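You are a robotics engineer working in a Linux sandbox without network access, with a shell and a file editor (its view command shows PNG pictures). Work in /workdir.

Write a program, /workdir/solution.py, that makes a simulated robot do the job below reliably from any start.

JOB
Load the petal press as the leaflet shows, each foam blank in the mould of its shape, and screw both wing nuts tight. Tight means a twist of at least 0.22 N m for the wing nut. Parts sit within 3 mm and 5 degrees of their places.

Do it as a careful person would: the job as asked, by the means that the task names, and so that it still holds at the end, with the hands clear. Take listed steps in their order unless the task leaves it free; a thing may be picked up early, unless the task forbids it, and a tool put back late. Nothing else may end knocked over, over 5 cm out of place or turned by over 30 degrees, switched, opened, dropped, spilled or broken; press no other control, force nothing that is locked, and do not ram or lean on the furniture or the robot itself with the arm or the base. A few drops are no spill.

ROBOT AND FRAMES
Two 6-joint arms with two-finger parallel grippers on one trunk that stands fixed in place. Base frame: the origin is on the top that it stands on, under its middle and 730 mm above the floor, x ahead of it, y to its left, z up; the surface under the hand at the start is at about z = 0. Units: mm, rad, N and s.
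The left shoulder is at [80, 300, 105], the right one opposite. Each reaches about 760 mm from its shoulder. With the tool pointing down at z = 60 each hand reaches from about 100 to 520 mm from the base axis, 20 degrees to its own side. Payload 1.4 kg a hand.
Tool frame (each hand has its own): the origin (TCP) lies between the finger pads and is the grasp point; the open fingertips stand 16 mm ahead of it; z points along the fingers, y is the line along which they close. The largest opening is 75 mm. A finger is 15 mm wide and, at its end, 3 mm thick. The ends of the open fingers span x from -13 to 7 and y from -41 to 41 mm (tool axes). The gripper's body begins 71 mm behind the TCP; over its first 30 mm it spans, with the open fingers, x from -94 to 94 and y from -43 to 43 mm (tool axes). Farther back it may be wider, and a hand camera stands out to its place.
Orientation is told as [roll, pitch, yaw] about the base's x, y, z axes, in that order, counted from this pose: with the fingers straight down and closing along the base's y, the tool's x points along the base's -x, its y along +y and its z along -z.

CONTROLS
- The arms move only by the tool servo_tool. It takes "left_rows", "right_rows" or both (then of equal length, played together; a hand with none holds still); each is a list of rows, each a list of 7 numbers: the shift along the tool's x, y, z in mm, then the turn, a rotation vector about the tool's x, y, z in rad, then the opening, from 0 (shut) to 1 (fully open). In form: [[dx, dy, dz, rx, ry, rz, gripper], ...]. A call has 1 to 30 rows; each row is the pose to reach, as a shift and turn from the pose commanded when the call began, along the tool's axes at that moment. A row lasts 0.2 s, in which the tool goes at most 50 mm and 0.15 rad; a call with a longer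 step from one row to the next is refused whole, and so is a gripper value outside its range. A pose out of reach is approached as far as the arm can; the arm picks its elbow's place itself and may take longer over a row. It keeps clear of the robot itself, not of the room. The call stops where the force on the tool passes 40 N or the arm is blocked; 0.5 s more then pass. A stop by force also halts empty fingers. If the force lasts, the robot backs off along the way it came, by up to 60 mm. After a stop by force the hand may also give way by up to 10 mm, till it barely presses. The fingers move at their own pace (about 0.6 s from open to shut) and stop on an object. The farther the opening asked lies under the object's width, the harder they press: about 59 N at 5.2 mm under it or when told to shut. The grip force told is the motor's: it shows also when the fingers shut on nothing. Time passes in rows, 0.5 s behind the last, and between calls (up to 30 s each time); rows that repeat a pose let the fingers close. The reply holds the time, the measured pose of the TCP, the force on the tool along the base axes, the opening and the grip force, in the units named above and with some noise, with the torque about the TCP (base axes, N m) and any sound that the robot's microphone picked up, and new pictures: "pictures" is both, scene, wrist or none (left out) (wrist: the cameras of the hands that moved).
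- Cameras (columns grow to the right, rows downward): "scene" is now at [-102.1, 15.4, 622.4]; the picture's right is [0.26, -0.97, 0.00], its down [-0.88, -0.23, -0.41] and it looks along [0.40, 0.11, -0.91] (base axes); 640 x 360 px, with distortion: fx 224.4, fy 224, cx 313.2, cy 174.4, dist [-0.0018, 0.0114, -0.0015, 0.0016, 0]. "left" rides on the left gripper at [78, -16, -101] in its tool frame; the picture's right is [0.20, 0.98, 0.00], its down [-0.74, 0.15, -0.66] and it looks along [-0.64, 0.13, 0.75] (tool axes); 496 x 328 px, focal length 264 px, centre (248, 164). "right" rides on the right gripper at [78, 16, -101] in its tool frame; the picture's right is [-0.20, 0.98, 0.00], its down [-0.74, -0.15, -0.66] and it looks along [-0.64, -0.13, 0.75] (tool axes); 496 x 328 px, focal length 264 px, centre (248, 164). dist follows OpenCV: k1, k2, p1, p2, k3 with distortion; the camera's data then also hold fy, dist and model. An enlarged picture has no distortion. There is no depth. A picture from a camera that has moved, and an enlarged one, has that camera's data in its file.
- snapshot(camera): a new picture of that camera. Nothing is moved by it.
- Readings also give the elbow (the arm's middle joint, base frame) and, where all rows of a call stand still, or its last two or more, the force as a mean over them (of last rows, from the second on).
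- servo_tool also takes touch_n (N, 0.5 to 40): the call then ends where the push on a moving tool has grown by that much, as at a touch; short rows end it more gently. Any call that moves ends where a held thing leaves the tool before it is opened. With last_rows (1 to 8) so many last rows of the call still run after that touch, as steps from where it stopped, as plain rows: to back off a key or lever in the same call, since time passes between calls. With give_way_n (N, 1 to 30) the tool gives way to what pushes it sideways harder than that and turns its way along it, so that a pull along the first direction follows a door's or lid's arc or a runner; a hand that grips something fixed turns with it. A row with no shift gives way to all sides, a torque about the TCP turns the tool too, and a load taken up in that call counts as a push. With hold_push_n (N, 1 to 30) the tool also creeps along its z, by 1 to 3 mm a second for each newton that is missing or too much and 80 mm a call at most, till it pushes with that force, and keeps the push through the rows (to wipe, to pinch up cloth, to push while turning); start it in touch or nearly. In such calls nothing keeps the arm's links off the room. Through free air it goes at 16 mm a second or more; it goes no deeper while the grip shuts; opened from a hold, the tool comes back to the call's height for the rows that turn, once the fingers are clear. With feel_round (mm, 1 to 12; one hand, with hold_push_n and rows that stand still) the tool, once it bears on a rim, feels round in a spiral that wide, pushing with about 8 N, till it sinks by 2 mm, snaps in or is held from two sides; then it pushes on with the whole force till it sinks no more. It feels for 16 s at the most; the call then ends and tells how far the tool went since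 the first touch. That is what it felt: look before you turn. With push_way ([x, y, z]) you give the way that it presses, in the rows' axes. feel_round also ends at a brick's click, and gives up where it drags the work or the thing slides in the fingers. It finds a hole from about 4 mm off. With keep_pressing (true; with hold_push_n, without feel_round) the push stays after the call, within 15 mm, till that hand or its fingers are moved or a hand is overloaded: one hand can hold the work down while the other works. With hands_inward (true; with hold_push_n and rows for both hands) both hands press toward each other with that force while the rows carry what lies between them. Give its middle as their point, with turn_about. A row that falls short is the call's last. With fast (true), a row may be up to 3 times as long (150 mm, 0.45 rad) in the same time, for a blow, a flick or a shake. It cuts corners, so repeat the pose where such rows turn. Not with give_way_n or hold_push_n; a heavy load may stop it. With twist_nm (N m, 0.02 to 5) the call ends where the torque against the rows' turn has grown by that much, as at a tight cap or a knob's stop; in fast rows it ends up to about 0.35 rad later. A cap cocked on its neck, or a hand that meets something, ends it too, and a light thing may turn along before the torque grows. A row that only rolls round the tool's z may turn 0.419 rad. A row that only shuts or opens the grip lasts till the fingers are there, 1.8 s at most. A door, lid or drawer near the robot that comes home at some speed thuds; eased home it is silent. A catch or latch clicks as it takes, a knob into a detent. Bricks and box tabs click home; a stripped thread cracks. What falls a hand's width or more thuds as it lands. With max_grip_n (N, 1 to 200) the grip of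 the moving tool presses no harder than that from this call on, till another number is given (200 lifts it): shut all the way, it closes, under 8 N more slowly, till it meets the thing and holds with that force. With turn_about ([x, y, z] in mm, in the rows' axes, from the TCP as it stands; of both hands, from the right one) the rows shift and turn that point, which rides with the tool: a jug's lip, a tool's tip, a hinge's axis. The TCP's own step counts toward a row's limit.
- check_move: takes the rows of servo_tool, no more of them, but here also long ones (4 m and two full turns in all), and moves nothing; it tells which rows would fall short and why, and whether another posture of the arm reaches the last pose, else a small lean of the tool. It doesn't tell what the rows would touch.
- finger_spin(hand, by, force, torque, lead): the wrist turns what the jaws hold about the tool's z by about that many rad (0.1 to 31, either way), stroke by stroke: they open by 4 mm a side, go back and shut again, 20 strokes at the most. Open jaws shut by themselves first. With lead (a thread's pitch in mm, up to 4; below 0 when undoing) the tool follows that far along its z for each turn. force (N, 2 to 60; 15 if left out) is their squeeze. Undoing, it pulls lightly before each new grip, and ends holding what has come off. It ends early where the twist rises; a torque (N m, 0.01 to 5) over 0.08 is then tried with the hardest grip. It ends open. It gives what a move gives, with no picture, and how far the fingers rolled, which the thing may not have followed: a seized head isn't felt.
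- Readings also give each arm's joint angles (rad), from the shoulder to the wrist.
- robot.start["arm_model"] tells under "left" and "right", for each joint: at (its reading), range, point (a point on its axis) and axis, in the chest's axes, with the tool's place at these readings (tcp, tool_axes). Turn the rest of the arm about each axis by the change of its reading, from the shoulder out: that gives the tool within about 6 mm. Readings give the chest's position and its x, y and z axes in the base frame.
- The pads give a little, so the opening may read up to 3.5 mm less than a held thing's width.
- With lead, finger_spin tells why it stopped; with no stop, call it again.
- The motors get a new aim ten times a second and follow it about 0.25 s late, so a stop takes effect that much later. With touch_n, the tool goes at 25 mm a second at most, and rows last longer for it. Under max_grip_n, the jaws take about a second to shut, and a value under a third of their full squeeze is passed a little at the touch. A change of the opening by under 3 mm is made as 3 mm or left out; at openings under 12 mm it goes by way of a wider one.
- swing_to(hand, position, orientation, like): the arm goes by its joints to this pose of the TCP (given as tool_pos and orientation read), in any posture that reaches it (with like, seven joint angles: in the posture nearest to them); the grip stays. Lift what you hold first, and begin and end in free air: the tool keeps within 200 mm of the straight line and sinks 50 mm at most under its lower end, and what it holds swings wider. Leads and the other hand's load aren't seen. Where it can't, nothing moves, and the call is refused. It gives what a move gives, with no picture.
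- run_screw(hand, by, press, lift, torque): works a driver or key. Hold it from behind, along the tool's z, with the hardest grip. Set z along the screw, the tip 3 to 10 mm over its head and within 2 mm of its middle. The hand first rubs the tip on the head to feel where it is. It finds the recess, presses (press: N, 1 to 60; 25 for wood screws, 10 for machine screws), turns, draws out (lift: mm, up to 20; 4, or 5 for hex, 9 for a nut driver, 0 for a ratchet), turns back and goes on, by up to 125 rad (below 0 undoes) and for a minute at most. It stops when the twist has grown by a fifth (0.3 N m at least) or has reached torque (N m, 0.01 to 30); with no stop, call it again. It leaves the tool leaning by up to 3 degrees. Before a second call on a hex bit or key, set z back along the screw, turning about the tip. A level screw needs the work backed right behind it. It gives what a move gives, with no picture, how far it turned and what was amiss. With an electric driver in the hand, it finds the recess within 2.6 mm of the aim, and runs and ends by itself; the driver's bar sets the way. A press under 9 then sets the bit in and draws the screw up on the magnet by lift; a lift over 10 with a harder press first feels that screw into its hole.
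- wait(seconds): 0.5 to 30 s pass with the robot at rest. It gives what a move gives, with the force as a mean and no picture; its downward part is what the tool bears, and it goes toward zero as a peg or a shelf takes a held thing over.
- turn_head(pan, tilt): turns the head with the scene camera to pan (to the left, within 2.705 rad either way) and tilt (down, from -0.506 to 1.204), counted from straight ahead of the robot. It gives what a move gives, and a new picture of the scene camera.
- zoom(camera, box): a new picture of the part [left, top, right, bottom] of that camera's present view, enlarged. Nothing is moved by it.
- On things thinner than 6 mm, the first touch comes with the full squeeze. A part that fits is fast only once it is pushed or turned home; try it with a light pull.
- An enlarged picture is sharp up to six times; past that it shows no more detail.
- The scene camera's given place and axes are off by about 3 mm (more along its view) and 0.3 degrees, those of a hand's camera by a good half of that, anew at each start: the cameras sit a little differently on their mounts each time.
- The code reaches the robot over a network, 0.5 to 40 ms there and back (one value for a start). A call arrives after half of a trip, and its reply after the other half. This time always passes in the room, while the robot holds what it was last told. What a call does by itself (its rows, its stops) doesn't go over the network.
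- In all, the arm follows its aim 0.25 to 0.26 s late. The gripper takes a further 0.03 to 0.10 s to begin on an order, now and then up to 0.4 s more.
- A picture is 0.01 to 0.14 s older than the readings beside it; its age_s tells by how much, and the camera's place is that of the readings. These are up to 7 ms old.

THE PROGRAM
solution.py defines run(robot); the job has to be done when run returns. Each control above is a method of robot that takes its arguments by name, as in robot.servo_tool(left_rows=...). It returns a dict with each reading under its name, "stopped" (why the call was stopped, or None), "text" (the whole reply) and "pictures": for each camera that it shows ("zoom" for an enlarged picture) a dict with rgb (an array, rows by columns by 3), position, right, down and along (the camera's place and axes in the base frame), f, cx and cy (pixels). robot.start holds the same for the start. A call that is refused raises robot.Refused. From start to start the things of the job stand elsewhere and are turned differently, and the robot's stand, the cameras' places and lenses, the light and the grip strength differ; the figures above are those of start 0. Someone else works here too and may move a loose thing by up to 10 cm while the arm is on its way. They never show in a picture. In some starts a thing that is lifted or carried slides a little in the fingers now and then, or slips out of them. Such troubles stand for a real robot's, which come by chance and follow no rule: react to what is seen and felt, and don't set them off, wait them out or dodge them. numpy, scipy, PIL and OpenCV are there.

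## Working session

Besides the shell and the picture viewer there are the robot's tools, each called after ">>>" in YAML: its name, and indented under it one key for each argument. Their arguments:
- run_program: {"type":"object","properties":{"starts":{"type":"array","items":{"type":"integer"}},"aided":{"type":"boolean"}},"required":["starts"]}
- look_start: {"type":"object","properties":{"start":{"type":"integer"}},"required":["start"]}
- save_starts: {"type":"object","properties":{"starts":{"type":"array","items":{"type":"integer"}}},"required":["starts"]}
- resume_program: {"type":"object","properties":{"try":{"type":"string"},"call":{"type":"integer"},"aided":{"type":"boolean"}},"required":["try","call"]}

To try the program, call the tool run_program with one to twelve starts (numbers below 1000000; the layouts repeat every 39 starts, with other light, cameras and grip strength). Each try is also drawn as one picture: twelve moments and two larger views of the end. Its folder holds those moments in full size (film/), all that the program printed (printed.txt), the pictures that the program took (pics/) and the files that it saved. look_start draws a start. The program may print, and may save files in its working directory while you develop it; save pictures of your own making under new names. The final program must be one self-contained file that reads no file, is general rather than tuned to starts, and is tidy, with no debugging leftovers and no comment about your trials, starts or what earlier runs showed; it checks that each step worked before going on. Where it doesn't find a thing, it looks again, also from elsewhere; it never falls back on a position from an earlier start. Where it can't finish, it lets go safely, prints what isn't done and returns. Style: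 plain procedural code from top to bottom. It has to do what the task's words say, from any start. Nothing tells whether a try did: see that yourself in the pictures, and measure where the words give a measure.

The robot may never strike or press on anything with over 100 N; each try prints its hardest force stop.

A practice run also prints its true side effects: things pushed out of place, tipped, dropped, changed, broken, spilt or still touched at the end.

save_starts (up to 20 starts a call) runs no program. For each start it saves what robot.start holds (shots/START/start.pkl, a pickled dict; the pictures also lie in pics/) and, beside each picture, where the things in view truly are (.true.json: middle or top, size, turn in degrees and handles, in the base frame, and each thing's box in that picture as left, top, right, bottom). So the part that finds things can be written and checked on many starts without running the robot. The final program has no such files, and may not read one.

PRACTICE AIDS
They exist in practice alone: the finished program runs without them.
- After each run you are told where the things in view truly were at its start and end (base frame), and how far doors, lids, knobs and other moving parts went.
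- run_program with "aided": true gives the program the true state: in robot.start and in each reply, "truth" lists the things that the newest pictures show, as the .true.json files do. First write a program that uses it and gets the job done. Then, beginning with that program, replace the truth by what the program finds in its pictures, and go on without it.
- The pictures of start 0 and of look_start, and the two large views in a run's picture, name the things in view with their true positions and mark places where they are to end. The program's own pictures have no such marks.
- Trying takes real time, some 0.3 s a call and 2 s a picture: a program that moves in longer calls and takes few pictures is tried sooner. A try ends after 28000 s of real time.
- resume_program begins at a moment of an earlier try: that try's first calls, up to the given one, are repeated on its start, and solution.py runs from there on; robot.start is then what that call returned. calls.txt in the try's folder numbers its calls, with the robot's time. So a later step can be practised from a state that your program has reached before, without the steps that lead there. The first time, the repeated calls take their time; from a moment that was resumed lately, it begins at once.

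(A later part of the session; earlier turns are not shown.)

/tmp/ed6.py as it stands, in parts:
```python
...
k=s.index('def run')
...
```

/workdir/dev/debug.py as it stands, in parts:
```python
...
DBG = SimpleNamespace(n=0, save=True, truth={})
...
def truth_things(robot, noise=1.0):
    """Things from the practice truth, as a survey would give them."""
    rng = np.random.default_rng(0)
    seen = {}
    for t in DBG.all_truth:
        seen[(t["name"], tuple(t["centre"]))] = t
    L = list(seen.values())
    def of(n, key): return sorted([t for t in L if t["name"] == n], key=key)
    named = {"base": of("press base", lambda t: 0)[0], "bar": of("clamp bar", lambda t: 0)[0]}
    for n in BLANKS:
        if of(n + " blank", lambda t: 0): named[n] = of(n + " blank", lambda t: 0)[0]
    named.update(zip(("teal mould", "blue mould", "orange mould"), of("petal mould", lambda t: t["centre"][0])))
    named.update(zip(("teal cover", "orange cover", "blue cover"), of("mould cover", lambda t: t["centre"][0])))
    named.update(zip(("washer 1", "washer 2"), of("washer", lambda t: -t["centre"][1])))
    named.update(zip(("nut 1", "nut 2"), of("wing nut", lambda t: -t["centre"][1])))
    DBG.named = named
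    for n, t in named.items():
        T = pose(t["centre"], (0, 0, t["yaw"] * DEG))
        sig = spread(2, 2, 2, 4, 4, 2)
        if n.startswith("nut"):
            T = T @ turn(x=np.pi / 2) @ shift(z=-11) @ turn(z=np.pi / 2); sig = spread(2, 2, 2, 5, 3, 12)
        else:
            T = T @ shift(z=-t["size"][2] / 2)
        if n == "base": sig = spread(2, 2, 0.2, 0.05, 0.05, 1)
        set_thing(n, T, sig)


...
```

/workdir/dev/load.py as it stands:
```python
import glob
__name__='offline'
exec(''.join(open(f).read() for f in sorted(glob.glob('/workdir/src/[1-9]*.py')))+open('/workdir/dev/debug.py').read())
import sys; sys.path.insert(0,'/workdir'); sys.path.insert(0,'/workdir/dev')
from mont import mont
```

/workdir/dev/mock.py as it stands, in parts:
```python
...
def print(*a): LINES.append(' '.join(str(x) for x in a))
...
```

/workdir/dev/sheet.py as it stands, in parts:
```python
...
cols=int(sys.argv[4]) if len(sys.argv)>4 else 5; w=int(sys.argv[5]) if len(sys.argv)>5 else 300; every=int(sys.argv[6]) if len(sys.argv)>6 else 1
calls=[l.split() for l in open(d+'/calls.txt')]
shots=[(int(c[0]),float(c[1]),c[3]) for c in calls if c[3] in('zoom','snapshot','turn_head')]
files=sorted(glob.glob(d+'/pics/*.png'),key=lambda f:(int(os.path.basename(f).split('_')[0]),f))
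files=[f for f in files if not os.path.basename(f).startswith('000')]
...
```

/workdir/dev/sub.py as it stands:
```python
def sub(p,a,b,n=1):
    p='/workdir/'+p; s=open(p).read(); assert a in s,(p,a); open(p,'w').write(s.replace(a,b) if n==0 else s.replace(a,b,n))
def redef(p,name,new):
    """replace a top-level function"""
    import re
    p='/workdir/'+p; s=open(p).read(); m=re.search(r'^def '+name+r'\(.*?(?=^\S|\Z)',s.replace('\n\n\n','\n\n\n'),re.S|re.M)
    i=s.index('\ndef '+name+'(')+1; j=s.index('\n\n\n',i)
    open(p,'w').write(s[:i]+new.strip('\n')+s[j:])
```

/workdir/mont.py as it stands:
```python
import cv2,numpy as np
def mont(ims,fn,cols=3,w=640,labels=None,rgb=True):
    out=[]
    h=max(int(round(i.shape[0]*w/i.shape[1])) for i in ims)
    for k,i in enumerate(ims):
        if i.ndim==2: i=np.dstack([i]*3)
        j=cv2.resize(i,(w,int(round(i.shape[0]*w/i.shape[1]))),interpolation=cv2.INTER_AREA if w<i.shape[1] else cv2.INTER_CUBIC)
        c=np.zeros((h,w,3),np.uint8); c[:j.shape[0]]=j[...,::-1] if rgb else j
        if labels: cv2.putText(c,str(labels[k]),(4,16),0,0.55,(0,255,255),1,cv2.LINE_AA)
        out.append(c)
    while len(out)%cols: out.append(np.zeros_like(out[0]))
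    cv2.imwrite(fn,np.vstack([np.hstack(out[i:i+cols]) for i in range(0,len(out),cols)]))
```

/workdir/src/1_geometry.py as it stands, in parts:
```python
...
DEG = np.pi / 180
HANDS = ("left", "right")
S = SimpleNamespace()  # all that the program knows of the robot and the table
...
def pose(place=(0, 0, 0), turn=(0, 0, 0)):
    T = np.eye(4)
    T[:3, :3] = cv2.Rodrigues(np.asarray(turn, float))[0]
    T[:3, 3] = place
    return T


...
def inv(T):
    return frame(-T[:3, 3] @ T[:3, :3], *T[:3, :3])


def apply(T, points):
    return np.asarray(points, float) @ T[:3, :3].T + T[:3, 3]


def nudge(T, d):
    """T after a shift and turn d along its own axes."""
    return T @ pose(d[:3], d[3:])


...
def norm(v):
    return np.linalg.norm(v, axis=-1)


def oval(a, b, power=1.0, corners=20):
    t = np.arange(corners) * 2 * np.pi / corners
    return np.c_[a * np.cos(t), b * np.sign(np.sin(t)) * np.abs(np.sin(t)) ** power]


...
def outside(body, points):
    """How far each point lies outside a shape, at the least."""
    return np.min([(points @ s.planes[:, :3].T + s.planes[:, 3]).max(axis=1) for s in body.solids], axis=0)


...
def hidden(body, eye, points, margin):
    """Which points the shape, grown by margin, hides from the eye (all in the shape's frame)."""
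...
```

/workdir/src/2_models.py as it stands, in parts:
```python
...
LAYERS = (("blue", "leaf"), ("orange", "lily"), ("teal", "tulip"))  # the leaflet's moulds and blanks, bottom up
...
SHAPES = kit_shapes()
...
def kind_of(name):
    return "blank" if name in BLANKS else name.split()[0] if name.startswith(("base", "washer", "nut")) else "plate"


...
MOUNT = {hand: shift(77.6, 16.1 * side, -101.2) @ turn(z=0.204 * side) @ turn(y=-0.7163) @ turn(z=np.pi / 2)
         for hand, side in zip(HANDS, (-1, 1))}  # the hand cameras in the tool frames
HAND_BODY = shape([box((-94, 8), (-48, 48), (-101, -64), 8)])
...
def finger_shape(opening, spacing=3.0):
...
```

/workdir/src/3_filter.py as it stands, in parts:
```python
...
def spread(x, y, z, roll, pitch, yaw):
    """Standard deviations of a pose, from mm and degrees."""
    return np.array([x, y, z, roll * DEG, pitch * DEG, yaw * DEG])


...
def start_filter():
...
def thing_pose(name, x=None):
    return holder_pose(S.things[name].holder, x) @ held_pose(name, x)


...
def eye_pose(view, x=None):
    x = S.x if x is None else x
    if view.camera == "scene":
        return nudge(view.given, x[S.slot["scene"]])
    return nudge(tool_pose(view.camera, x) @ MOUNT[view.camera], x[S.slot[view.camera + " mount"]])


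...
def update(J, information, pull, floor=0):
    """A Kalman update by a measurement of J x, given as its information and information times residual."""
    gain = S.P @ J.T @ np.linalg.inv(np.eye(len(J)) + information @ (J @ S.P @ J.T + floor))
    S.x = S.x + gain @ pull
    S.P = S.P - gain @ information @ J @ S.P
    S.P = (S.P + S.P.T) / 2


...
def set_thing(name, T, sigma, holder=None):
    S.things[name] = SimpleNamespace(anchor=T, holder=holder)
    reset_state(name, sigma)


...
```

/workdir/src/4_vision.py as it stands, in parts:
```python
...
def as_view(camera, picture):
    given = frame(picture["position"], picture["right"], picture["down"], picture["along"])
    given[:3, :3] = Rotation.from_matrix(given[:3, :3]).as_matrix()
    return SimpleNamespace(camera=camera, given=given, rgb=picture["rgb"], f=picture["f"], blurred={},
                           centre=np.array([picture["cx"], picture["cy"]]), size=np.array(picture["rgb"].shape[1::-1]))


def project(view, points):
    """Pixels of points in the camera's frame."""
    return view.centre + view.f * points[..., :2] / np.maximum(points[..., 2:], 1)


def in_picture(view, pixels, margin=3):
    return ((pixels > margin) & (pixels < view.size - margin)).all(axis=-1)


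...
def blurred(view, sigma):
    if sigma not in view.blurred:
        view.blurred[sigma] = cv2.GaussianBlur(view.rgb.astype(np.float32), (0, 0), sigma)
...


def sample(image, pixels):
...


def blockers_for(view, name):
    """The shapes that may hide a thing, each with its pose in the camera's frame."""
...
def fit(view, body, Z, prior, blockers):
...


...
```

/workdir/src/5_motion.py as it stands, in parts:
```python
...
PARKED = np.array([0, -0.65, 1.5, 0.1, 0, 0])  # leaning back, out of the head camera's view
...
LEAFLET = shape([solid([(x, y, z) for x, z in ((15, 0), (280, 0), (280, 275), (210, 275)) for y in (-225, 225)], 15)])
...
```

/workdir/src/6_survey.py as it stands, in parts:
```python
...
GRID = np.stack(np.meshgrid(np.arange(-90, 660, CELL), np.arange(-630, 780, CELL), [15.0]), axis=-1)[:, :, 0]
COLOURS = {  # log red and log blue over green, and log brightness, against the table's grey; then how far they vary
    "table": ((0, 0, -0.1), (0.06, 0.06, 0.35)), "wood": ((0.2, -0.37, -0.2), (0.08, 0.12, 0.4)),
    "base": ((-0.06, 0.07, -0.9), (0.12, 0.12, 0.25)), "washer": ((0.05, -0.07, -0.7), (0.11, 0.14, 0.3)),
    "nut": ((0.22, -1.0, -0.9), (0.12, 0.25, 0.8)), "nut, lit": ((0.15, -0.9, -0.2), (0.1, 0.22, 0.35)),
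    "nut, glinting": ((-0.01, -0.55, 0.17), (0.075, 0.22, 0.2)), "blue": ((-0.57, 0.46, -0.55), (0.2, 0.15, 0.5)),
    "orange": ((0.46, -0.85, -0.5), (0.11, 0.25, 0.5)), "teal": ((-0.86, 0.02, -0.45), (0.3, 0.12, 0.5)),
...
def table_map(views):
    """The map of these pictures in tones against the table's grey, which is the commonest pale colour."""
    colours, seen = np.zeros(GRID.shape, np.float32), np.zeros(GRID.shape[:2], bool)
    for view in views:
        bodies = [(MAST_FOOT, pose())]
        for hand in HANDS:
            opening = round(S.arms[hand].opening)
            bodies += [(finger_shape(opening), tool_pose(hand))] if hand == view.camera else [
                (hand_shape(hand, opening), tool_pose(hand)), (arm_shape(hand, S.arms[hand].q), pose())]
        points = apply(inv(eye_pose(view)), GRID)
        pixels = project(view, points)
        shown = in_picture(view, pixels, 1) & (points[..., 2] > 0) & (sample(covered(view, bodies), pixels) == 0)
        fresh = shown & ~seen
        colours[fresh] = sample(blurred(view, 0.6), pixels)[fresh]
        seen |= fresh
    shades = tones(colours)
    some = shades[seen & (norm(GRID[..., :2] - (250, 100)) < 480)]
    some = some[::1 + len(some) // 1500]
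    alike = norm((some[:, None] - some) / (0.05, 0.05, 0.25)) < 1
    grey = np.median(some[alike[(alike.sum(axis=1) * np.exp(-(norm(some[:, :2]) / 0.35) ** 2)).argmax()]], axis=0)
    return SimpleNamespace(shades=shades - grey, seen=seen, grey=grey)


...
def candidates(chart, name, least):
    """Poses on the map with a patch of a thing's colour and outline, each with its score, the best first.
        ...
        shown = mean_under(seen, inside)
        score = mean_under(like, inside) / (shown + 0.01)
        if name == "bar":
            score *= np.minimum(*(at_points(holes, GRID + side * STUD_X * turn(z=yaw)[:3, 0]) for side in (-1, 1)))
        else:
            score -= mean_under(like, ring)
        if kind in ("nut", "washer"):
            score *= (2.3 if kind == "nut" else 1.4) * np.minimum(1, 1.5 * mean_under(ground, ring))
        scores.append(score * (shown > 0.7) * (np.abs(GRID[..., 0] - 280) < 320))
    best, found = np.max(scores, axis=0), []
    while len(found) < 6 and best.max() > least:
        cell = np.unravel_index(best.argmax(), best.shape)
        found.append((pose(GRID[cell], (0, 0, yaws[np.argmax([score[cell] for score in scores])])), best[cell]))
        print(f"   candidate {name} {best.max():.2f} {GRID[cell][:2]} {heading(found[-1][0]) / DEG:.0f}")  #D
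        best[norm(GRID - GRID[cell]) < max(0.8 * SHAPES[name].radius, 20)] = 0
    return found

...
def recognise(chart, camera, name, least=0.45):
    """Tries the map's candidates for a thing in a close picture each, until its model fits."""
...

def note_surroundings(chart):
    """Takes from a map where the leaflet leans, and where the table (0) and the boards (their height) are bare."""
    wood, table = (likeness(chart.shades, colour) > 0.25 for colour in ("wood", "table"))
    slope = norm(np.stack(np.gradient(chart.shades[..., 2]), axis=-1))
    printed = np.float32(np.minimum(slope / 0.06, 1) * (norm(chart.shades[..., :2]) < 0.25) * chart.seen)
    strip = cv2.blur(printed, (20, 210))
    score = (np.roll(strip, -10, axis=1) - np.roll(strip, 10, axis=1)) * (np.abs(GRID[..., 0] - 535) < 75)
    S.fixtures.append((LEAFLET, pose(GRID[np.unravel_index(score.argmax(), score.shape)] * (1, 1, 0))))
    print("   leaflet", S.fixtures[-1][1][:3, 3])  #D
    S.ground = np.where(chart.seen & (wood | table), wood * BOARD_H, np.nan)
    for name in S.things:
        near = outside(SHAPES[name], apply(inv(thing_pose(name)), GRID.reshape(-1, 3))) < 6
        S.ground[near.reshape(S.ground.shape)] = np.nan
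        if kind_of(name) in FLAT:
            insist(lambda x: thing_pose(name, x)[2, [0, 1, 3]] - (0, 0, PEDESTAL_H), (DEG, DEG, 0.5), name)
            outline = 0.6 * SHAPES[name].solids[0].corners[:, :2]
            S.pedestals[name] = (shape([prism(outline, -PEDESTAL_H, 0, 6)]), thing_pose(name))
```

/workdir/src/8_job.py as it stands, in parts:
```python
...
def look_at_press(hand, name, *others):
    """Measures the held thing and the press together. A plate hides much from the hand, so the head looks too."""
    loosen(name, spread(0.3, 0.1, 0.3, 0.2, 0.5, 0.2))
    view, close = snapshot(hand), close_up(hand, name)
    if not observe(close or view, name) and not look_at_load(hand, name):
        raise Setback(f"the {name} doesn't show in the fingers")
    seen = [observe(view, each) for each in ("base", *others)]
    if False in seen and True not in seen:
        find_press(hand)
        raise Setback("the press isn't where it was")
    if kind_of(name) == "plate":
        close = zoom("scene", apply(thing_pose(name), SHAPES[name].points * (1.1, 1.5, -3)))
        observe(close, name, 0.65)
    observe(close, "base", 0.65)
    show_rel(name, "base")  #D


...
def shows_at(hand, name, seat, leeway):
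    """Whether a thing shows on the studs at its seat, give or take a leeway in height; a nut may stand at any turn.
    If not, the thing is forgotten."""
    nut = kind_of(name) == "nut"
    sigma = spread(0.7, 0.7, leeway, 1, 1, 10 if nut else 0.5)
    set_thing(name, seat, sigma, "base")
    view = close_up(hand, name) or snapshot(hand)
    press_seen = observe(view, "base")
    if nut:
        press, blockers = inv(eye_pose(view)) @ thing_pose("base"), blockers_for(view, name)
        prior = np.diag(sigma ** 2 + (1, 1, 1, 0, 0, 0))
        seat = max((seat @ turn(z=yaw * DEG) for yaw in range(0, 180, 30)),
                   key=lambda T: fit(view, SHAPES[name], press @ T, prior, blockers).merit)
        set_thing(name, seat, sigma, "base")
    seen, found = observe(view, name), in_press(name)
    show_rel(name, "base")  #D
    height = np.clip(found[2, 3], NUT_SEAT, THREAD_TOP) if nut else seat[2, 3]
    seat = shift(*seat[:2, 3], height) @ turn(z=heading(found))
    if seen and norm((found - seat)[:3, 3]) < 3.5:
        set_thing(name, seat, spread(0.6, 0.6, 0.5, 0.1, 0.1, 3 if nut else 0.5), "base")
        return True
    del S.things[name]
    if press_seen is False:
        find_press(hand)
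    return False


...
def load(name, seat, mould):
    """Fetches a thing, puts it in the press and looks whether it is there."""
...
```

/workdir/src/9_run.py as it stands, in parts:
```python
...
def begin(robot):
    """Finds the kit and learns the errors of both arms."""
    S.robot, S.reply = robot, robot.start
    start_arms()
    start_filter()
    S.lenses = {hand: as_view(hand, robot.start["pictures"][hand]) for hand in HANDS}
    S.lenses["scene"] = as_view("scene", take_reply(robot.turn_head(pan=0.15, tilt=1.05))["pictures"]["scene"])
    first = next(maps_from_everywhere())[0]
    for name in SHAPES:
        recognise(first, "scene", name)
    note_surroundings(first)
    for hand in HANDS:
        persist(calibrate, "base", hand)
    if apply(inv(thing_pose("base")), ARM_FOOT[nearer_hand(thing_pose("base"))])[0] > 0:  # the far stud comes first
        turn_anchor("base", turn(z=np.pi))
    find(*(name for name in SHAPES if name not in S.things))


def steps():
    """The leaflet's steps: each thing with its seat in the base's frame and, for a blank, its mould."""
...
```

View /workdir/pics/a.png

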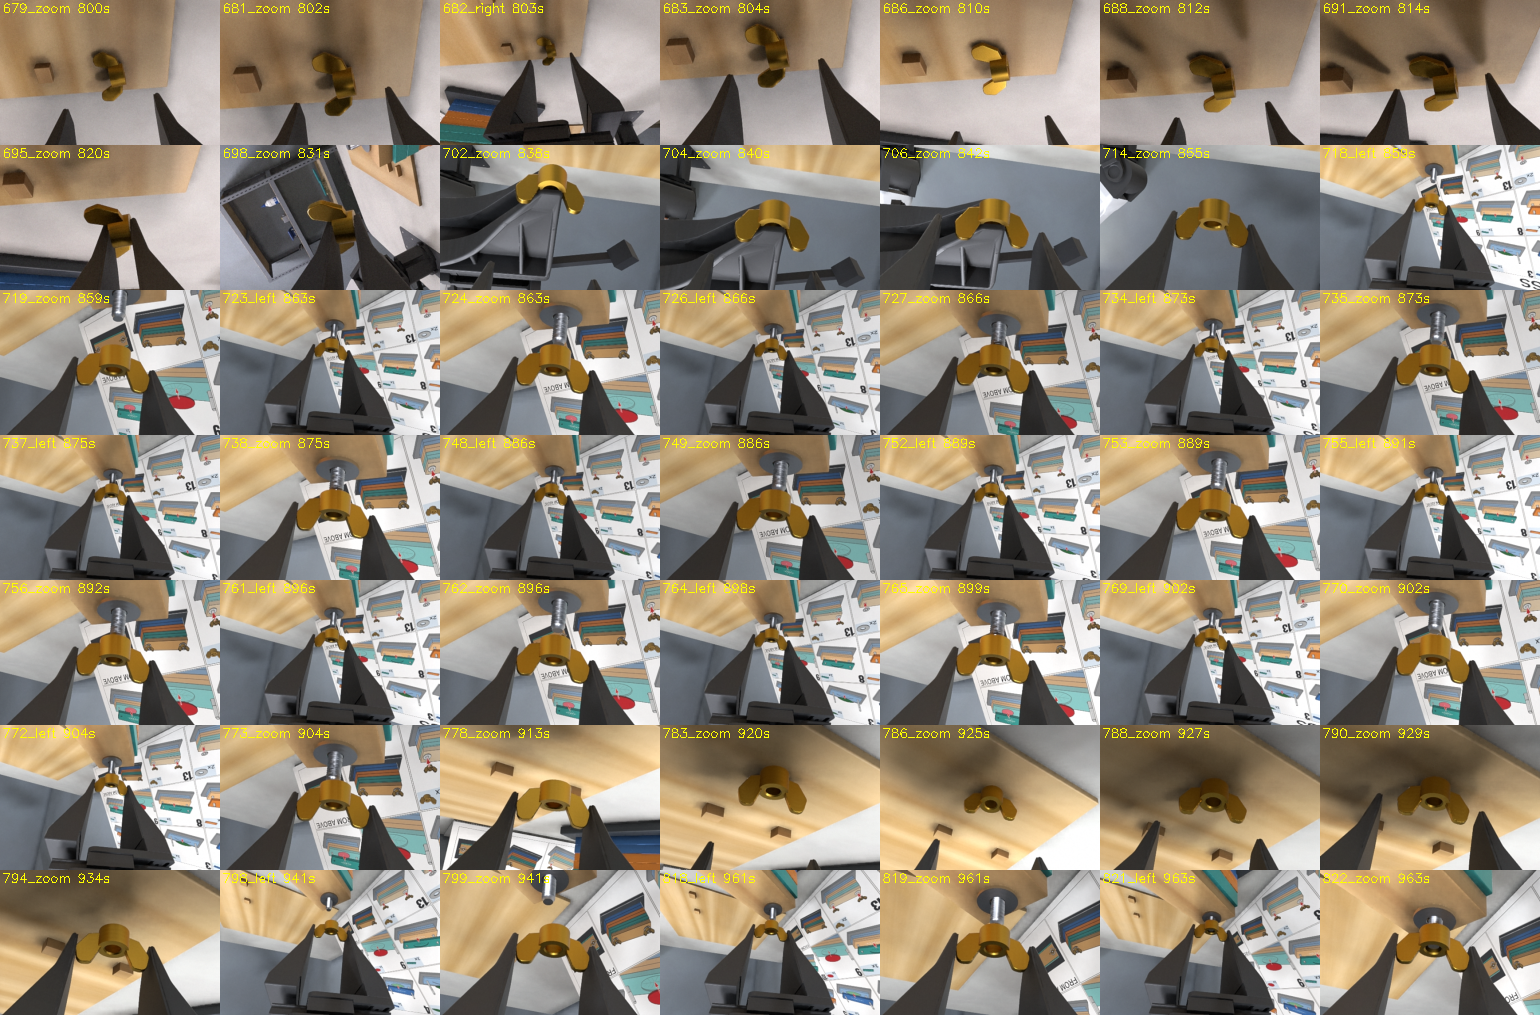

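```bash
cd /workdir && cat runs/060_start20/pics/337_left.json | head -c 600; echo; cat > dev/off.py <<'EOF'
exec(open('/workdir/dev/load.py').read())
import json
DBG.save=False
def load_view(path):
    j=json.load(open(path[:-4]+'.json')); rgb=cv2.imread(path)[...,::-1].copy()
    p=dict(rgb=rgb,position=j['position'],right=j['right'],down=j['down'],along=j['along'],f=j['f'],cx=j['cx'],cy=j['cy'])
    return as_view('left' if 'left' in path else 'right' if 'right' in path else 'scene',p)
def finger_block(view,opening):
    return [(finger_shape(opening),inv(MOUNT[view.camera])),(HAND_BODY,inv(MOUNT[view.camera]))] if view.camera!='scene' else []
def locate(view,body,T,blockers,sig=(12,12,12,4,4,4)):
    Z=inv(view.given)@T
    for s in (1,0.3,0.1):
        f=fit(view,body,Z,np.diag((spread(*sig)*s)**2),blockers); Z=nudge(Z,f.d)
    return Z,f.quality
def rectify(view,Z,z,k=5):
    P=np.stack(np.meshgrid(np.arange(-55,55,1/k),np.arange(30,-30,-1/k),[z]),-1)[:,:,0]
    return np.ascontiguousarray(sample(view.rgb,project(view,apply(Z,P))))
EOF
python3 - <<'EOF'
exec(open('/workdir/dev/off.py').read())
T=pose((366,214,38),(0,0,-16*DEG)); ims=[]
for n,op,z in ((329,31,17.5),(337,53,15),(397,28,17.5),(402,53,15),(454,31,17.5),(461,53,15)):
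    v=load_view(f'/workdir/runs/060_start20/pics/{n}_left.png')
    Z,q=locate(v,SHAPES['orange cover'],T,finger_block(v,op))
    im=rectify(v,Z,z)
    for x,y in oval(41.5,20.5,1.37): cv2.circle(im,(int((x+55)*5),int((30-y)*5)),2,(0,0,255),-1)
    for x,y in oval(40.5,19.5,1.37): cv2.circle(im,(int((x+55)*5),int((30-y)*5)),1,(0,255,0),-1)
    tool=inv(Z)@inv(MOUNT['left']); print(n,round(q,2),tool[:3,3],tool[:3,0],tool[:3,2])
    ims.append(im[...,::-1])
cv2.imwrite('/workdir/pics/a.png',np.vstack([np.hstack(ims[i:i+2]) for i in (0,2,4)]))
EOF
```

```text
{"position": [284.3, 216.3, 198.9], "right": [0.0256, 0.9991, -0.034], "down": [0.7411, 0.0038, 0.6715], "along": [0.671, -0.0423, -0.7403], "f": 263.7, "cx": 248.0, "cy": 164.0, "age_s": 0.052}
329 0.78 [12.22  0.1  18.37] [-1.   -0.03 -0.02] [ 0.02  0.   -1.  ]
337 0.94 [-1.67  0.89 60.38] [-1.   -0.04 -0.01] [ 0.01  0.01 -1.  ]
397 0.91 [-4.62  1.36 30.04] [-1.   -0.02  0.01] [-0.01  0.01 -1.  ]
402 0.95 [-3.36  1.54 60.55] [-1.   -0.02  0.  ] [-0.    0.01 -1.  ]
454 0.94 [-2.57  0.96 29.11] [-1.   -0.    0.02] [-0.02 -0.   -1.  ]
461 0.96 [-2.84  0.89 59.74] [-1.   -0.    0.02] [-0.02 -0.   -1.  ]
```

View /workdir/pics/a.png

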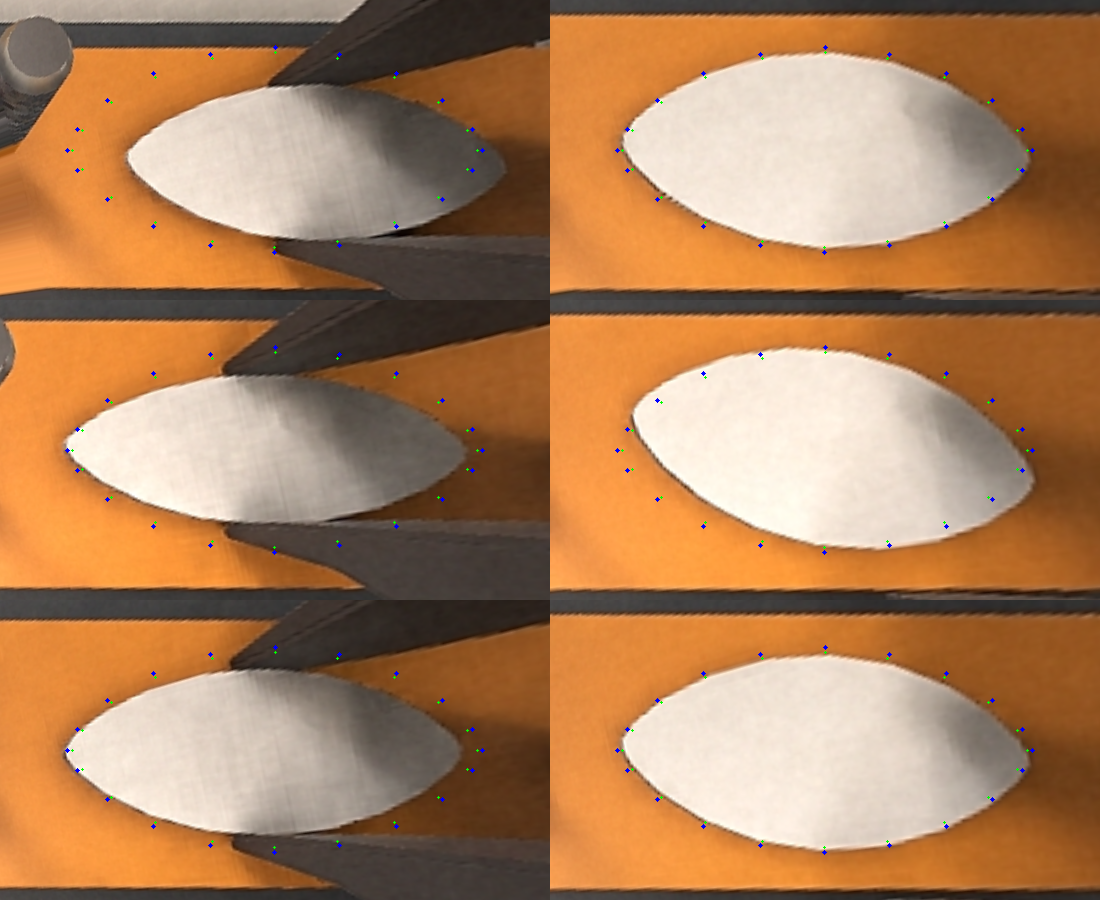

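```bash
cd /workdir; for r in runs/057* runs/058*; do grep -E '^STEP|REL (leaf|lily|tulip) on .* mould|overhang|gripped (leaf|lily|tulip)' $r/log.txt | awk -v r=${r##*_} '/^STEP/{next} /gripped/{g=$3; next} /REL/{rel=$2" "g" "substr($0,index($0,"[")); next} /overhang/{ if(rel!="") {split($0,a,"["); split(a[3],b," "); print r, rel, (b[5]+0>0.5?"RIM":"in"), b[1], b[5]; rel=""}}' ; done > /tmp/bl.txt; wc -l /tmp/bl.txt; grep -c RIM /tmp/bl.txt; grep RIM /tmp/bl.txt; grep -v RIM /tmp/bl.txt | head -12; sed -n 86,108p src/8_job.py
```

```text
69 /tmp/bl.txt
3
start88 leaf 29.0 [-0.21 -0.74 17.44 -0.81 -0.22  0.05] RIM 0.83 0.75
start93 leaf 28.1 [-0.38 -0.39 16.59 -0.55  0.2   0.42] RIM 0.88 0.79
start94 leaf 28.6 [ 0.52  0.46 17.33 -0.1  -0.62  0.  ] RIM 0.83 0.58
start52 leaf 29.0 [ 0.31 -0.4  15.27 -0.47 -0.83 -0.  ] in 0.29 0.21
start52 lily 34.1 [-0.31  0.18 17.25 -0.31 -0.31 -0.21] in 0.5 0.41
start52 tulip 36.0 [ 0.51 -0.11 17.47 -0.18 -1.3  -0.21] in 0.11 0.09
start78 leaf 29.1 [-0.28 -0.32 14.81 -0.77  0.16 -0.68] in 0.21 0.19
start78 lily 34.2 [ 0.12  0.21 14.45 -0.42  0.26 -0.62] in 0.22 0.17
start78 tulip 35.9 [-0.24  0.07 17.33 -0.51  0.59  1.26] in 0.06 0.05
start80 leaf 28.6 [ 0.08  0.09 16.02  0.35 -0.37  0.09] in 0.21 0.14
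start80 lily 33.0 [ 0.42 -0.27 16.98 -0.32 -1.21 -0.3 ] in 0.49 0.29
start80 tulip 35.5 [-0.16 -0.22 18.37 -0.02 -0.42  0.62] in 0.13 0.08
start81 leaf 28.7 [ 0.34  0.07 16.08 -0.22 -0.47 -0.02] in 0.19 0.14
start81 lily 34.2 [ 0.28  0.05 15.22 -0.03 -0.61 -0.28] in 0.29 0.26
start81 tulip 36.0 [-0.04 -0.57 16.18 -0.23  0.02 -0.24] in 0.05 0.04
def lay_in(hand, name, mould, seat):
    """Lets a held blank down into the mould's hollow, with the fingertips kept out of it."""
    bring_to_press(hand, name, seat)
    over = turn(z=np.pi * (np.cos(heading(inv(in_press(mould)) @ seat)) < 0)) @ shift(z=PLATE_H)
    approach(hand, thing_pose(mould) @ over @ inv(held_pose(name)), 30)
    look_at_press(hand, name, mould)
    tips = apply(inv(held_pose(name)), [(-5, 0, FINGERTIP), (6, 0, FINGERTIP)])[:, 2].min()
    over = over @ shift(z=1.8 - min(tips, 0))
    straight(hand, shift(z=2) @ thing_pose(mould) @ over @ inv(held_pose(name)), 8)
    hold_over(hand, name, mould, over, 0, 0.6 * BLANKS[name][0])
    show_rel(name, mould)  #D
    release(hand, name, "base")
    for opening in (0.8 * grip_width(name), open_width(name)):  # tucks in an edge that has stayed on the rim
        set_grip(hand, opening, 3)
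    if S.arms[hand].opening < open_width(name) - 4:  # the fingers are caught in the hollow
        set_grip(hand, grip_width(name) - 4, 3)
        rise(hand, 8, 4)
        set_grip(hand, open_width(name), 3)


def shows_at(hand, name, seat, leeway):
    """Whether a thing shows on the studs at its seat, give or take a leeway in height; a nut may stand at any turn.
    If not, the thing is forgotten."""
```

```bash
cd /workdir && cat dev/sub.py; ls runs/058_start88 | grep -v '^fit' | tr '\n' ' '; grep -n 'likeness\|tones(' src/*.py | cut -c1-150; ls -d runs/0[345]* | sed 's/.*runs.//' | awk -F_ '{c[$1]++} END{for(k in c) printf "%s:%d ", k, c[k]}'; ls -d runs/* | sed 's/.*start//' | sort -n | uniq | tr '\n' ' '
```

```text
def sub(p,a,b,n=1):
    p='/workdir/'+p; s=open(p).read(); assert a in s,(p,a); open(p,'w').write(s.replace(a,b) if n==0 else s.replace(a,b,n))
def redef(p,name,new):
    """replace a top-level function"""
    import re
    p='/workdir/'+p; s=open(p).read(); m=re.search(r'^def '+name+r'\(.*?(?=^\S|\Z)',s.replace('\n\n\n','\n\n\n'),re.S|re.M)
    i=s.index('\ndef '+name+'(')+1; j=s.index('\n\n\n',i)
    open(p,'w').write(s[:i]+new.strip('\n')+s[j:])
bar.pkl blue_cover.pkl blue_mould.pkl calls.txt film film.png leaf.pkl lily.pkl log.txt nut_1.pkl nut_2.pkl orange_cover.pkl orange_mould.pkl pics printed.txt solution.py teal_cover.pkl teal_mould.pkl tulip.pkl washer_1.pkl washer_2.pkl src/6_survey.py:30:def tones(rgb):
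src/6_survey.py:35:def likeness(shades, colour):
src/6_survey.py:57:    shades = tones(colours)
src/6_survey.py:88:    like = likeness(chart.shades, "wood" if name == "bar" else name.split()[0]) * seen
src/6_survey.py:89:    ground = np.maximum(likeness(chart.shades, "wood"), likeness(chart.shades, "table")) * seen
src/6_survey.py:129:    brass = likeness(tones(blurred(view, 0.7)) - chart.grey, "nut") > 0.3
src/6_survey.py:221:    wood, table = (likeness(chart.shades, colour) > 0.25 for colour in ("wood", "table"))
src/8_job.py:141:    return tones(sample(blurred(view, 0.5), project(view, points)))[shown, :2]
030:2 040:3 031:10 050:2 041:4 032:1 051:1 042:2 033:1 052:4 043:1 034:1 053:12 044:1 035:2 054:1 045:1 036:2 055:1 046:1 037:1 056:1 047:6 038:1 057:12 048:2 039:2 058:12 049:1 059:1 0 1 2 3 4 5 6 7 8 10 12 15 16 17 18 20 21 22 23 24 25 26 27 28 29 30 31 39 40 41 42 43 44 45 46 47 48 49 50 51 52 53 54 55 56 57 58 78 79 80 81 82 83 84 85 86 87 88 89 90 91 92 93 94 95 96 97 
```

```bash
cd /workdir && python3 - <<'EOF'
exec(open('dev/sub.py').read())
redef('src/6_survey.py','likeness','''
def likeness(rgb, grey, colour):
    """How well each pixel matches a colour, from 0 to 1, in a picture with these tones for the table's grey.
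    A channel at full scale is taken to be as much brighter as the colour wants it."""
    distances = []
    for middle, scatter in (COLOURS[key] for key in COLOURS if key.startswith(colour)):
        mix = np.exp([middle[0] + grey[0], 0, middle[1] + grey[1]])
        whole = np.where(rgb > 247, mix * (rgb / mix).max(axis=-1, keepdims=True), rgb)
        distances.append(norm((np.maximum(tones(whole) - grey, (-1.3, -1.0, -1.3)) - middle) / scatter))
    return np.exp(-np.min(distances, axis=0) ** 2 / 2).astype(np.float32)
''')
p='src/6_survey.py'
sub(p,'SimpleNamespace(shades=shades - grey, seen=seen, grey=grey)','SimpleNamespace(rgb=colours, shades=shades - grey, seen=seen, grey=grey)')
sub(p,'''    like = likeness(chart.shades, "wood" if name == "bar" else name.split()[0]) * seen
    ground = np.maximum(likeness(chart.shades, "wood"), likeness(chart.shades, "table")) * seen
''','''    like, wood, table = (likeness(chart.rgb, chart.grey, each) * seen for each in (colour_of(name), "wood", "table"))
    ground = np.maximum(wood, table)
''')
sub(p,'likeness(tones(blurred(view, 0.7)) - chart.grey, "nut")','likeness(blurred(view, 0.7), chart.grey, "nut")')
sub(p,'likeness(chart.shades, colour) > 0.25','likeness(chart.rgb, chart.grey, colour) > 0.25')
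sub(p,'''def tones(rgb):''','''def colour_of(name):
    return "wood" if name == "bar" else name.split()[0]


def tones(rgb):''')
EOF
cat > dev/t_cand.py <<'EOF'
exec(open('/workdir/dev/off.py').read())
import os,builtins
def print(*a): pass
new_likeness=likeness
def old_likeness(rgb,grey,colour):
    shades=np.maximum(tones(rgb)-grey,(-1.3,-1.0,-1.3))
    return np.exp(-np.min([norm((shades-m)/s) for k,(m,s) in COLOURS.items() if k.startswith(colour)],axis=0)**2/2).astype(np.float32)
def survey(d):
    S.arms={h:SimpleNamespace(q=PARKED.copy(),opening=75,slack=np.zeros(6)) for h in HANDS}; start_filter()
    fs=sorted(glob.glob(d+'/pics/*_zoom.png'),key=lambda f:int(os.path.basename(f).split('_')[0]))[:9]
    return table_map([load_view(f) for f in fs])
if sys.argv[1:]:
  for pre in sys.argv[1:]:
    for d in sorted(glob.glob(f'/workdir/runs/{pre}*')):
        chart=survey(d); out=[]
        for name in ('base','bar','lily','leaf','tulip','blue mould','orange mould','teal mould','washer 1','nut 1'):
            r=[]
            for likeness in (old_likeness,new_likeness):
                r.append(candidates(chart,name,0.25))
            n=2 if name[-1] in '1d' and name!='base' else 1
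            o,w=([round(float(s),2) for _,s in x[:n+1]] for x in r)
            if name=='lily' or len(w)<n or min(w[:n])<0.5 or len(o)!=len(w) or np.abs(np.subtract(o,w)).max()>0.08: out.append(f'{name} {o}->{w}')
        builtins.print(d[-11:],np.round(chart.grey,2),'; '.join(out),flush=True)
EOF
(timeout 550 python3 dev/t_cand.py 060 > /tmp/c1.txt 2>&1 & timeout 550 python3 dev/t_cand.py 058 057_start8 > /tmp/c2.txt 2>&1; wait); cat /tmp/c1.txt /tmp/c2.txt | cut -c1-260
```

```text
060_start20 [ 0.07 -0.09  5.21] lily [0.91, 0.41]->[0.91, 0.41]
060_start21 [ 0.08 -0.09  5.  ] lily [0.93, 0.51]->[0.93, 0.51]
060_start22 [ 0.1  -0.1   5.24] lily [0.7, 0.41]->[0.93, 0.41]
060_start23 [ 0.08 -0.11  5.21] lily [0.89, 0.38]->[0.89, 0.38]
060_start24 [ 0.04 -0.06  5.09] lily [0.91, 0.41]->[0.91, 0.41]
060_start25 [ 0.06 -0.05  5.05] lily [0.95, 0.43]->[0.95, 0.43]; teal mould [0.8, 0.42, 0.35]->[0.8, 0.42, 0.35]
060_start26 [ 0.17 -0.15  5.25] lily [0.44, 0.4]->[0.92, 0.44]; tulip [0.73]->[0.75, 0.25]; nut 1 [0.68, 0.67, 0.3]->[0.7, 0.64]
060_start27 [ 0.12 -0.1   5.09] lily [0.93, 0.42]->[0.93, 0.42]
060_start28 [ 0.08 -0.09  5.14] lily [0.87, 0.35]->[0.87, 0.35]
060_start29 [ 0.03 -0.07  5.18] lily [0.87, 0.38]->[0.87, 0.38]
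060_start30 [ 0.04 -0.01  5.21] lily [0.85, 0.37]->[0.85, 0.37]
060_start31 [ 0.03 -0.03  5.32] lily [0.85, 0.39]->[0.86, 0.39]; nut 1 [0.76, 0.53, 0.28]->[0.76, 0.62, 0.28]
058_start52 [ 0.08 -0.12  5.2 ] lily [0.87, 0.42]->[0.9, 0.42]
058_start79 [ 0.02 -0.06  5.18] lily [0.9, 0.36]->[0.9, 0.36]
058_start86 [ 0.04 -0.08  5.26] lily [0.89, 0.42]->[0.93, 0.42]
058_start88 [ 0.07 -0.07  5.04] lily [0.93, 0.4]->[0.93, 0.4]
058_start89 [ 0.03 -0.05  5.12] lily [0.92, 0.4]->[0.92, 0.4]
058_start91 [ 0.03 -0.02  5.13] lily [0.91, 0.44]->[0.91, 0.44]
058_start92 [ 0.13 -0.13  5.2 ] lily [0.81, 0.42]->[0.91, 0.42]; teal mould [0.83, 0.45, 0.39]->[0.83, 0.45, 0.39]
058_start93 [ 0.02 -0.04  5.03] lily [0.89, 0.41]->[0.89, 0.41]; teal mould [0.85, 0.41, 0.39]->[0.85, 0.41, 0.39]
058_start94 [ 0.03 -0.09  5.16] lily [0.88, 0.41]->[0.88, 0.41]
058_start95 [ 0.06 -0.1   5.13] lily [0.92, 0.37]->[0.92, 0.37]
058_start96 [ 0.02 -0.05  5.13] lily [0.9, 0.42]->[0.9, 0.42]; teal mould [0.8, 0.39, 0.34]->[0.8, 0.39, 0.34]
058_start97 [ 0.06 -0.08  5.2 ] lily [0.94, 0.4]->[0.94, 0.4]
057_start80 [ 0.03 -0.06  5.13] lily [0.92, 0.4]->[0.92, 0.4]
057_start81 [-0.02 -0.02  4.96] lily [0.92, 0.43]->[0.92, 0.43]
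057_start82 [ 0.03 -0.06  5.19] lily [0.88, 0.4]->[0.88, 0.4]
057_start83 [ 0.04 -0.05  5.01] lily [0.92, 0.43]->[0.92, 0.43]
057_start84 [ 0.08 -0.07  5.18] lily [0.9, 0.45]->[0.9, 0.45]
057_start85 [ 0.09 -0.11  4.99] lily [0.92, 0.41]->[0.92, 0.41]
057_start87 [ 0.13 -0.15  5.14] lily [0.93, 0.39]->[0.95, 0.39]; teal mould [0.87, 0.38, 0.38]->[0.87, 0.38, 0.38]
```

```bash
cd /workdir && python3 - <<'EOF'
exec(open('dev/sub.py').read())
p='src/6_survey.py'
sub(p,'scores.append(score * (shown > 0.7) * (np.abs(GRID[..., 0] - 280) < 320))','scores.append(score * (shown > 0.7) * S.table)')
s=open(p).read(); i=s.index('def note_surroundings')
s=s[:i]+'''def note_leaflet(chart):
    """Takes from a map where the leaflet leans: the arms keep clear of it, and its drawings aren't taken for things."""
    slope = norm(np.stack(np.gradient(chart.shades[..., 2]), axis=-1))
    printed = np.float32(np.minimum(slope / 0.06, 1) * (norm(chart.shades[..., :2]) < 0.25) * chart.seen)
    strip = cv2.blur(printed, (20, 210))
    score = (np.roll(strip, -10, axis=1) - np.roll(strip, 10, axis=1)) * (np.abs(GRID[..., 0] - 535) < 75)
    foot = GRID[np.unravel_index(score.argmax(), score.shape)] * (1, 1, 0)
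    S.fixtures.append((LEAFLET, pose(foot)))
    print("   leaflet", foot)  #D
    beside = outside(LEAFLET, (GRID - foot).reshape(-1, 3)).reshape(score.shape) > 15
    S.table = beside & (np.abs(GRID[..., 0] - 280) < 320)


def note_ground(chart):
    """Takes from a map where the table (0) and the boards (their height) are bare, and what lies on pedestals."""
    wood, table = (likeness(chart.rgb, chart.grey, colour) > 0.25 for colour in ("wood", "table"))
'''+s[s.index('    S.ground = np.where'):].replace('    print("   leaflet", S.fixtures[-1][1][:3, 3])  #D\n','')
open(p,'w').write(s)
p='src/9_run.py'
sub(p,'''    for name in SHAPES:
        recognise(first, "scene", name)
    note_surroundings(first)
''','''    note_leaflet(first)
    for name in SHAPES:
        recognise(first, "scene", name)
    note_ground(first)
''')
p='src/8_job.py'
sub(p,'''def shows_at(hand''','''def shows_colour(view, name):
    """Whether the middle of a plate's top shows its own colour, and not that of something that it should cover."""
    ring = np.c_[oval(24, 12, corners=40), np.full(40, SHAPES[name].corners[:, 2].max())]
    points = apply(inv(eye_pose(view)) @ thing_pose(name), ring)
    shown = in_picture(view, project(view, points))
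    for body, T in blockers_for(view, name):
        shown &= ~hidden(body, inv(T)[:3, 3], apply(inv(T), points), 1.5)
    if shown.sum() < 16:
        return False
    shade = tones(np.median(sample(blurred(view, 0.7), project(view, points))[shown], axis=0)) - table_map([view]).grey
    print("   colour", name, shown.sum(), shade)  #D
    colours = ("base", "wood", *sum(LAYERS, ()))
    return colour_of(name) == min(colours, key=lambda colour: norm((shade - COLOURS[colour][0])[:2]))


def shows_at(hand''')
sub(p,'''    if seen and norm((found - seat)[:3, 3]) < 3.5:''','''    if seen and norm((found - seat)[:3, 3]) < 3.5 and (kind_of(name) != "plate" or shows_colour(view, name)):''')
EOF
tail -22 src/6_survey.py
cat > dev/t_col.py <<'EOF'
exec(open('/workdir/dev/off.py').read())
import os,builtins
L=[]
def print(*a): L.append(a)
order=[s[0] for s in steps()]; seats={s[0]:s[1] for s in steps()}
bad=0;n=0
for pre in sys.argv[1:]:
  for d in sorted(glob.glob(f'/workdir/runs/{pre}*')):
    calls=[l.split() for l in open(d+'/calls.txt')]; shots=[c for c in calls if c[3] in('zoom','snapshot','turn_head')]
    files=sorted(glob.glob(d+'/pics/*.png'),key=lambda f:int(os.path.basename(f).split('_')[0])); files=[f for f in files if not os.path.basename(f).startswith('000')]
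    for a,b in zip(order[:10],order[1:]):
        f=f'{d}/{b.replace(" ","_")}.pkl'
        if not os.path.exists(f): continue
        st=pickle.load(open(f,'rb'))[0]; vars(S).update(st)
        k=max(i for i,c in enumerate(shots) if float(c[1])<=S.reply['time_s']+0.25 and c[3]=='snapshot'); v=load_view(files[k])
        if kind_of(a)=='plate':
            L.clear(); r=shows_colour(v,a); n+=1
            if not r: builtins.print(d[-11:],'MISS',a,os.path.basename(files[k]),L)
            else: builtins.print('ok',a.split()[0],L[0][2],*np.round(L[0][3],2))
        if kind_of(b)=='plate':
            set_thing(b,seats[b],spread(1,1,1,1,1,1),'base'); L.clear()
            if shows_colour(v,b): builtins.print(d[-11:],'FALSE',b,os.path.basename(files[k]),L)
builtins.print(n)
EOF
(timeout 550 python3 dev/t_col.py 057 > /tmp/c1.txt 2>&1 & timeout 550 python3 dev/t_col.py 058 > /tmp/c2.txt 2>&1; wait); cat /tmp/c1.txt /tmp/c2.txt | grep -v '^ok' | cut -c1-200;  cat /tmp/c1.txt /tmp/c2.txt | grep '^ok' | python3 -c "
import sys,numpy as np
R={}
for l in sys.stdin: w=l.split(); R.setdefault(w[1],[]).append([float(x) for x in w[2:]])
for k,v in R.items(): print(k,len(v),np.min(v,0),np.median(v,0),np.max(v,0))"
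```

```text
    strip = cv2.blur(printed, (20, 210))
    score = (np.roll(strip, -10, axis=1) - np.roll(strip, 10, axis=1)) * (np.abs(GRID[..., 0] - 535) < 75)
    foot = GRID[np.unravel_index(score.argmax(), score.shape)] * (1, 1, 0)
    S.fixtures.append((LEAFLET, pose(foot)))
    print("   leaflet", foot)  #D
    beside = outside(LEAFLET, (GRID - foot).reshape(-1, 3)).reshape(score.shape) > 15
    S.table = beside & (np.abs(GRID[..., 0] - 280) < 320)


def note_ground(chart):
    """Takes from a map where the table (0) and the boards (their height) are bare, and what lies on pedestals."""
    wood, table = (likeness(chart.rgb, chart.grey, colour) > 0.25 for colour in ("wood", "table"))
    S.ground = np.where(chart.seen & (wood | table), wood * BOARD_H, np.nan)
    for name in S.things:
        near = outside(SHAPES[name], apply(inv(thing_pose(name)), GRID.reshape(-1, 3))) < 6
        S.ground[near.reshape(S.ground.shape)] = np.nan
        if kind_of(name) in FLAT:
            insist(lambda x: thing_pose(name, x)[2, [0, 1, 3]] - (0, 0, PEDESTAL_H), (DEG, DEG, 0.5), name)
            outline = 0.6 * SHAPES[name].solids[0].corners[:, :2]
            S.pedestals[name] = (shape([prism(outline, -PEDESTAL_H, 0, 6)]), thing_pose(name))


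057_start78 MISS orange cover 426_right.png [('   colour', 'orange cover', np.int64(31), array([ 0.39, -0.28, -0.3 ], dtype=float32))]
057_start80 MISS orange mould 285_left.png []
057_start81 MISS orange cover 422_left.png [('   colour', 'orange cover', np.int64(38), array([ 0.41, -0.45, -0.48], dtype=float32))]
057_start83 FALSE blue cover 164_left.png [('   colour', 'blue cover', np.int64(40), array([-0.44,  0.38, -0.73], dtype=float32))]
057_start84 MISS orange cover 426_left.png [('   colour', 'orange cover', np.int64(33), array([ 0.41, -0.48, -0.51], dtype=float32))]
057_start85 FALSE blue cover 159_left.png [('   colour', 'blue cover', np.int64(40), array([-0.51,  0.11, -0.58], dtype=float32))]
057_start85 MISS orange cover 344_left.png [('   colour', 'orange cover', np.int64(27), array([ 0.4 , -0.43, -0.22], dtype=float32))]
057_start90 MISS orange cover 377_left.png [('   colour', 'orange cover', np.int64(32), array([ 0.42, -0.45, -0.51], dtype=float32))]
057_start91 FALSE blue cover 236_left.png [('   colour', 'blue cover', np.int64(40), array([-0.49,  0.22, -0.76], dtype=float32))]
78
058_start52 FALSE blue cover 152_left.png [('   colour', 'blue cover', np.int64(40), array([-0.49,  0.28, -0.75], dtype=float32))]
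058_start79 MISS orange mould 242_left.png []
058_start79 MISS orange cover 309_right.png [('   colour', 'orange cover', np.int64(40), array([ 0.36, -0.47, -0.38], dtype=float32))]
058_start86 MISS orange cover 327_right.png [('   colour', 'orange cover', np.int64(27), array([ 0.35, -0.33, -0.25], dtype=float32))]
058_start88 MISS orange cover 466_right.png [('   colour', 'orange cover', np.int64(21), array([ 0.34, -0.36, -0.27], dtype=float32))]
058_start89 MISS orange cover 383_right.png [('   colour', 'orange cover', np.int64(21), array([ 0.35, -0.4 , -0.39], dtype=float32))]
058_start92 MISS orange cover 342_left.png [('   colour', 'orange cover', np.int64(30), array([ 0.38, -0.43, -0.5 ], dtype=float32))]
058_start93 MISS orange cover 421_right.png [('   colour', 'orange cover', np.int64(21), array([ 0.42, -0.5 , -0.37], dtype=float32))]
058_start94 MISS orange mould 306_left.png []
058_start94 MISS orange cover 376_left.png [('   colour', 'orange cover', np.int64(34), array([ 0.4 , -0.5 , -0.54], dtype=float32))]
058_start95 MISS orange cover 372_left.png [('   colour', 'orange cover', np.int64(21), array([ 0.42, -0.46, -0.31], dtype=float32))]
058_start96 MISS orange cover 387_right.png [('   colour', 'orange cover', np.int64(21), array([ 0.35, -0.37, -0.28], dtype=float32))]
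058_start97 MISS orange cover 356_left.png [('   colour', 'orange cover', np.int64(28), array([ 0.34, -0.43, -0.33], dtype=float32))]
84
blue 47 [24.   -0.61  0.36 -0.85] [40.   -0.55  0.47 -0.62] [40.   -0.34  0.5  -0.16]
orange 28 [16.    0.33 -0.92 -0.78] [40.     0.47  -0.835 -0.62 ] [40.    0.5  -0.61 -0.46]
teal 46 [ 2.10e+01 -1.04e+00  1.00e-02 -9.20e-01] [ 4.00e+01 -8.50e-01  2.00e-02 -6.75e-01] [40.   -0.47  0.04 -0.11]
bar 23 [40.    0.2  -0.4  -0.91] [40.    0.23 -0.37 -0.67] [40.    0.27 -0.34 -0.5 ]
```

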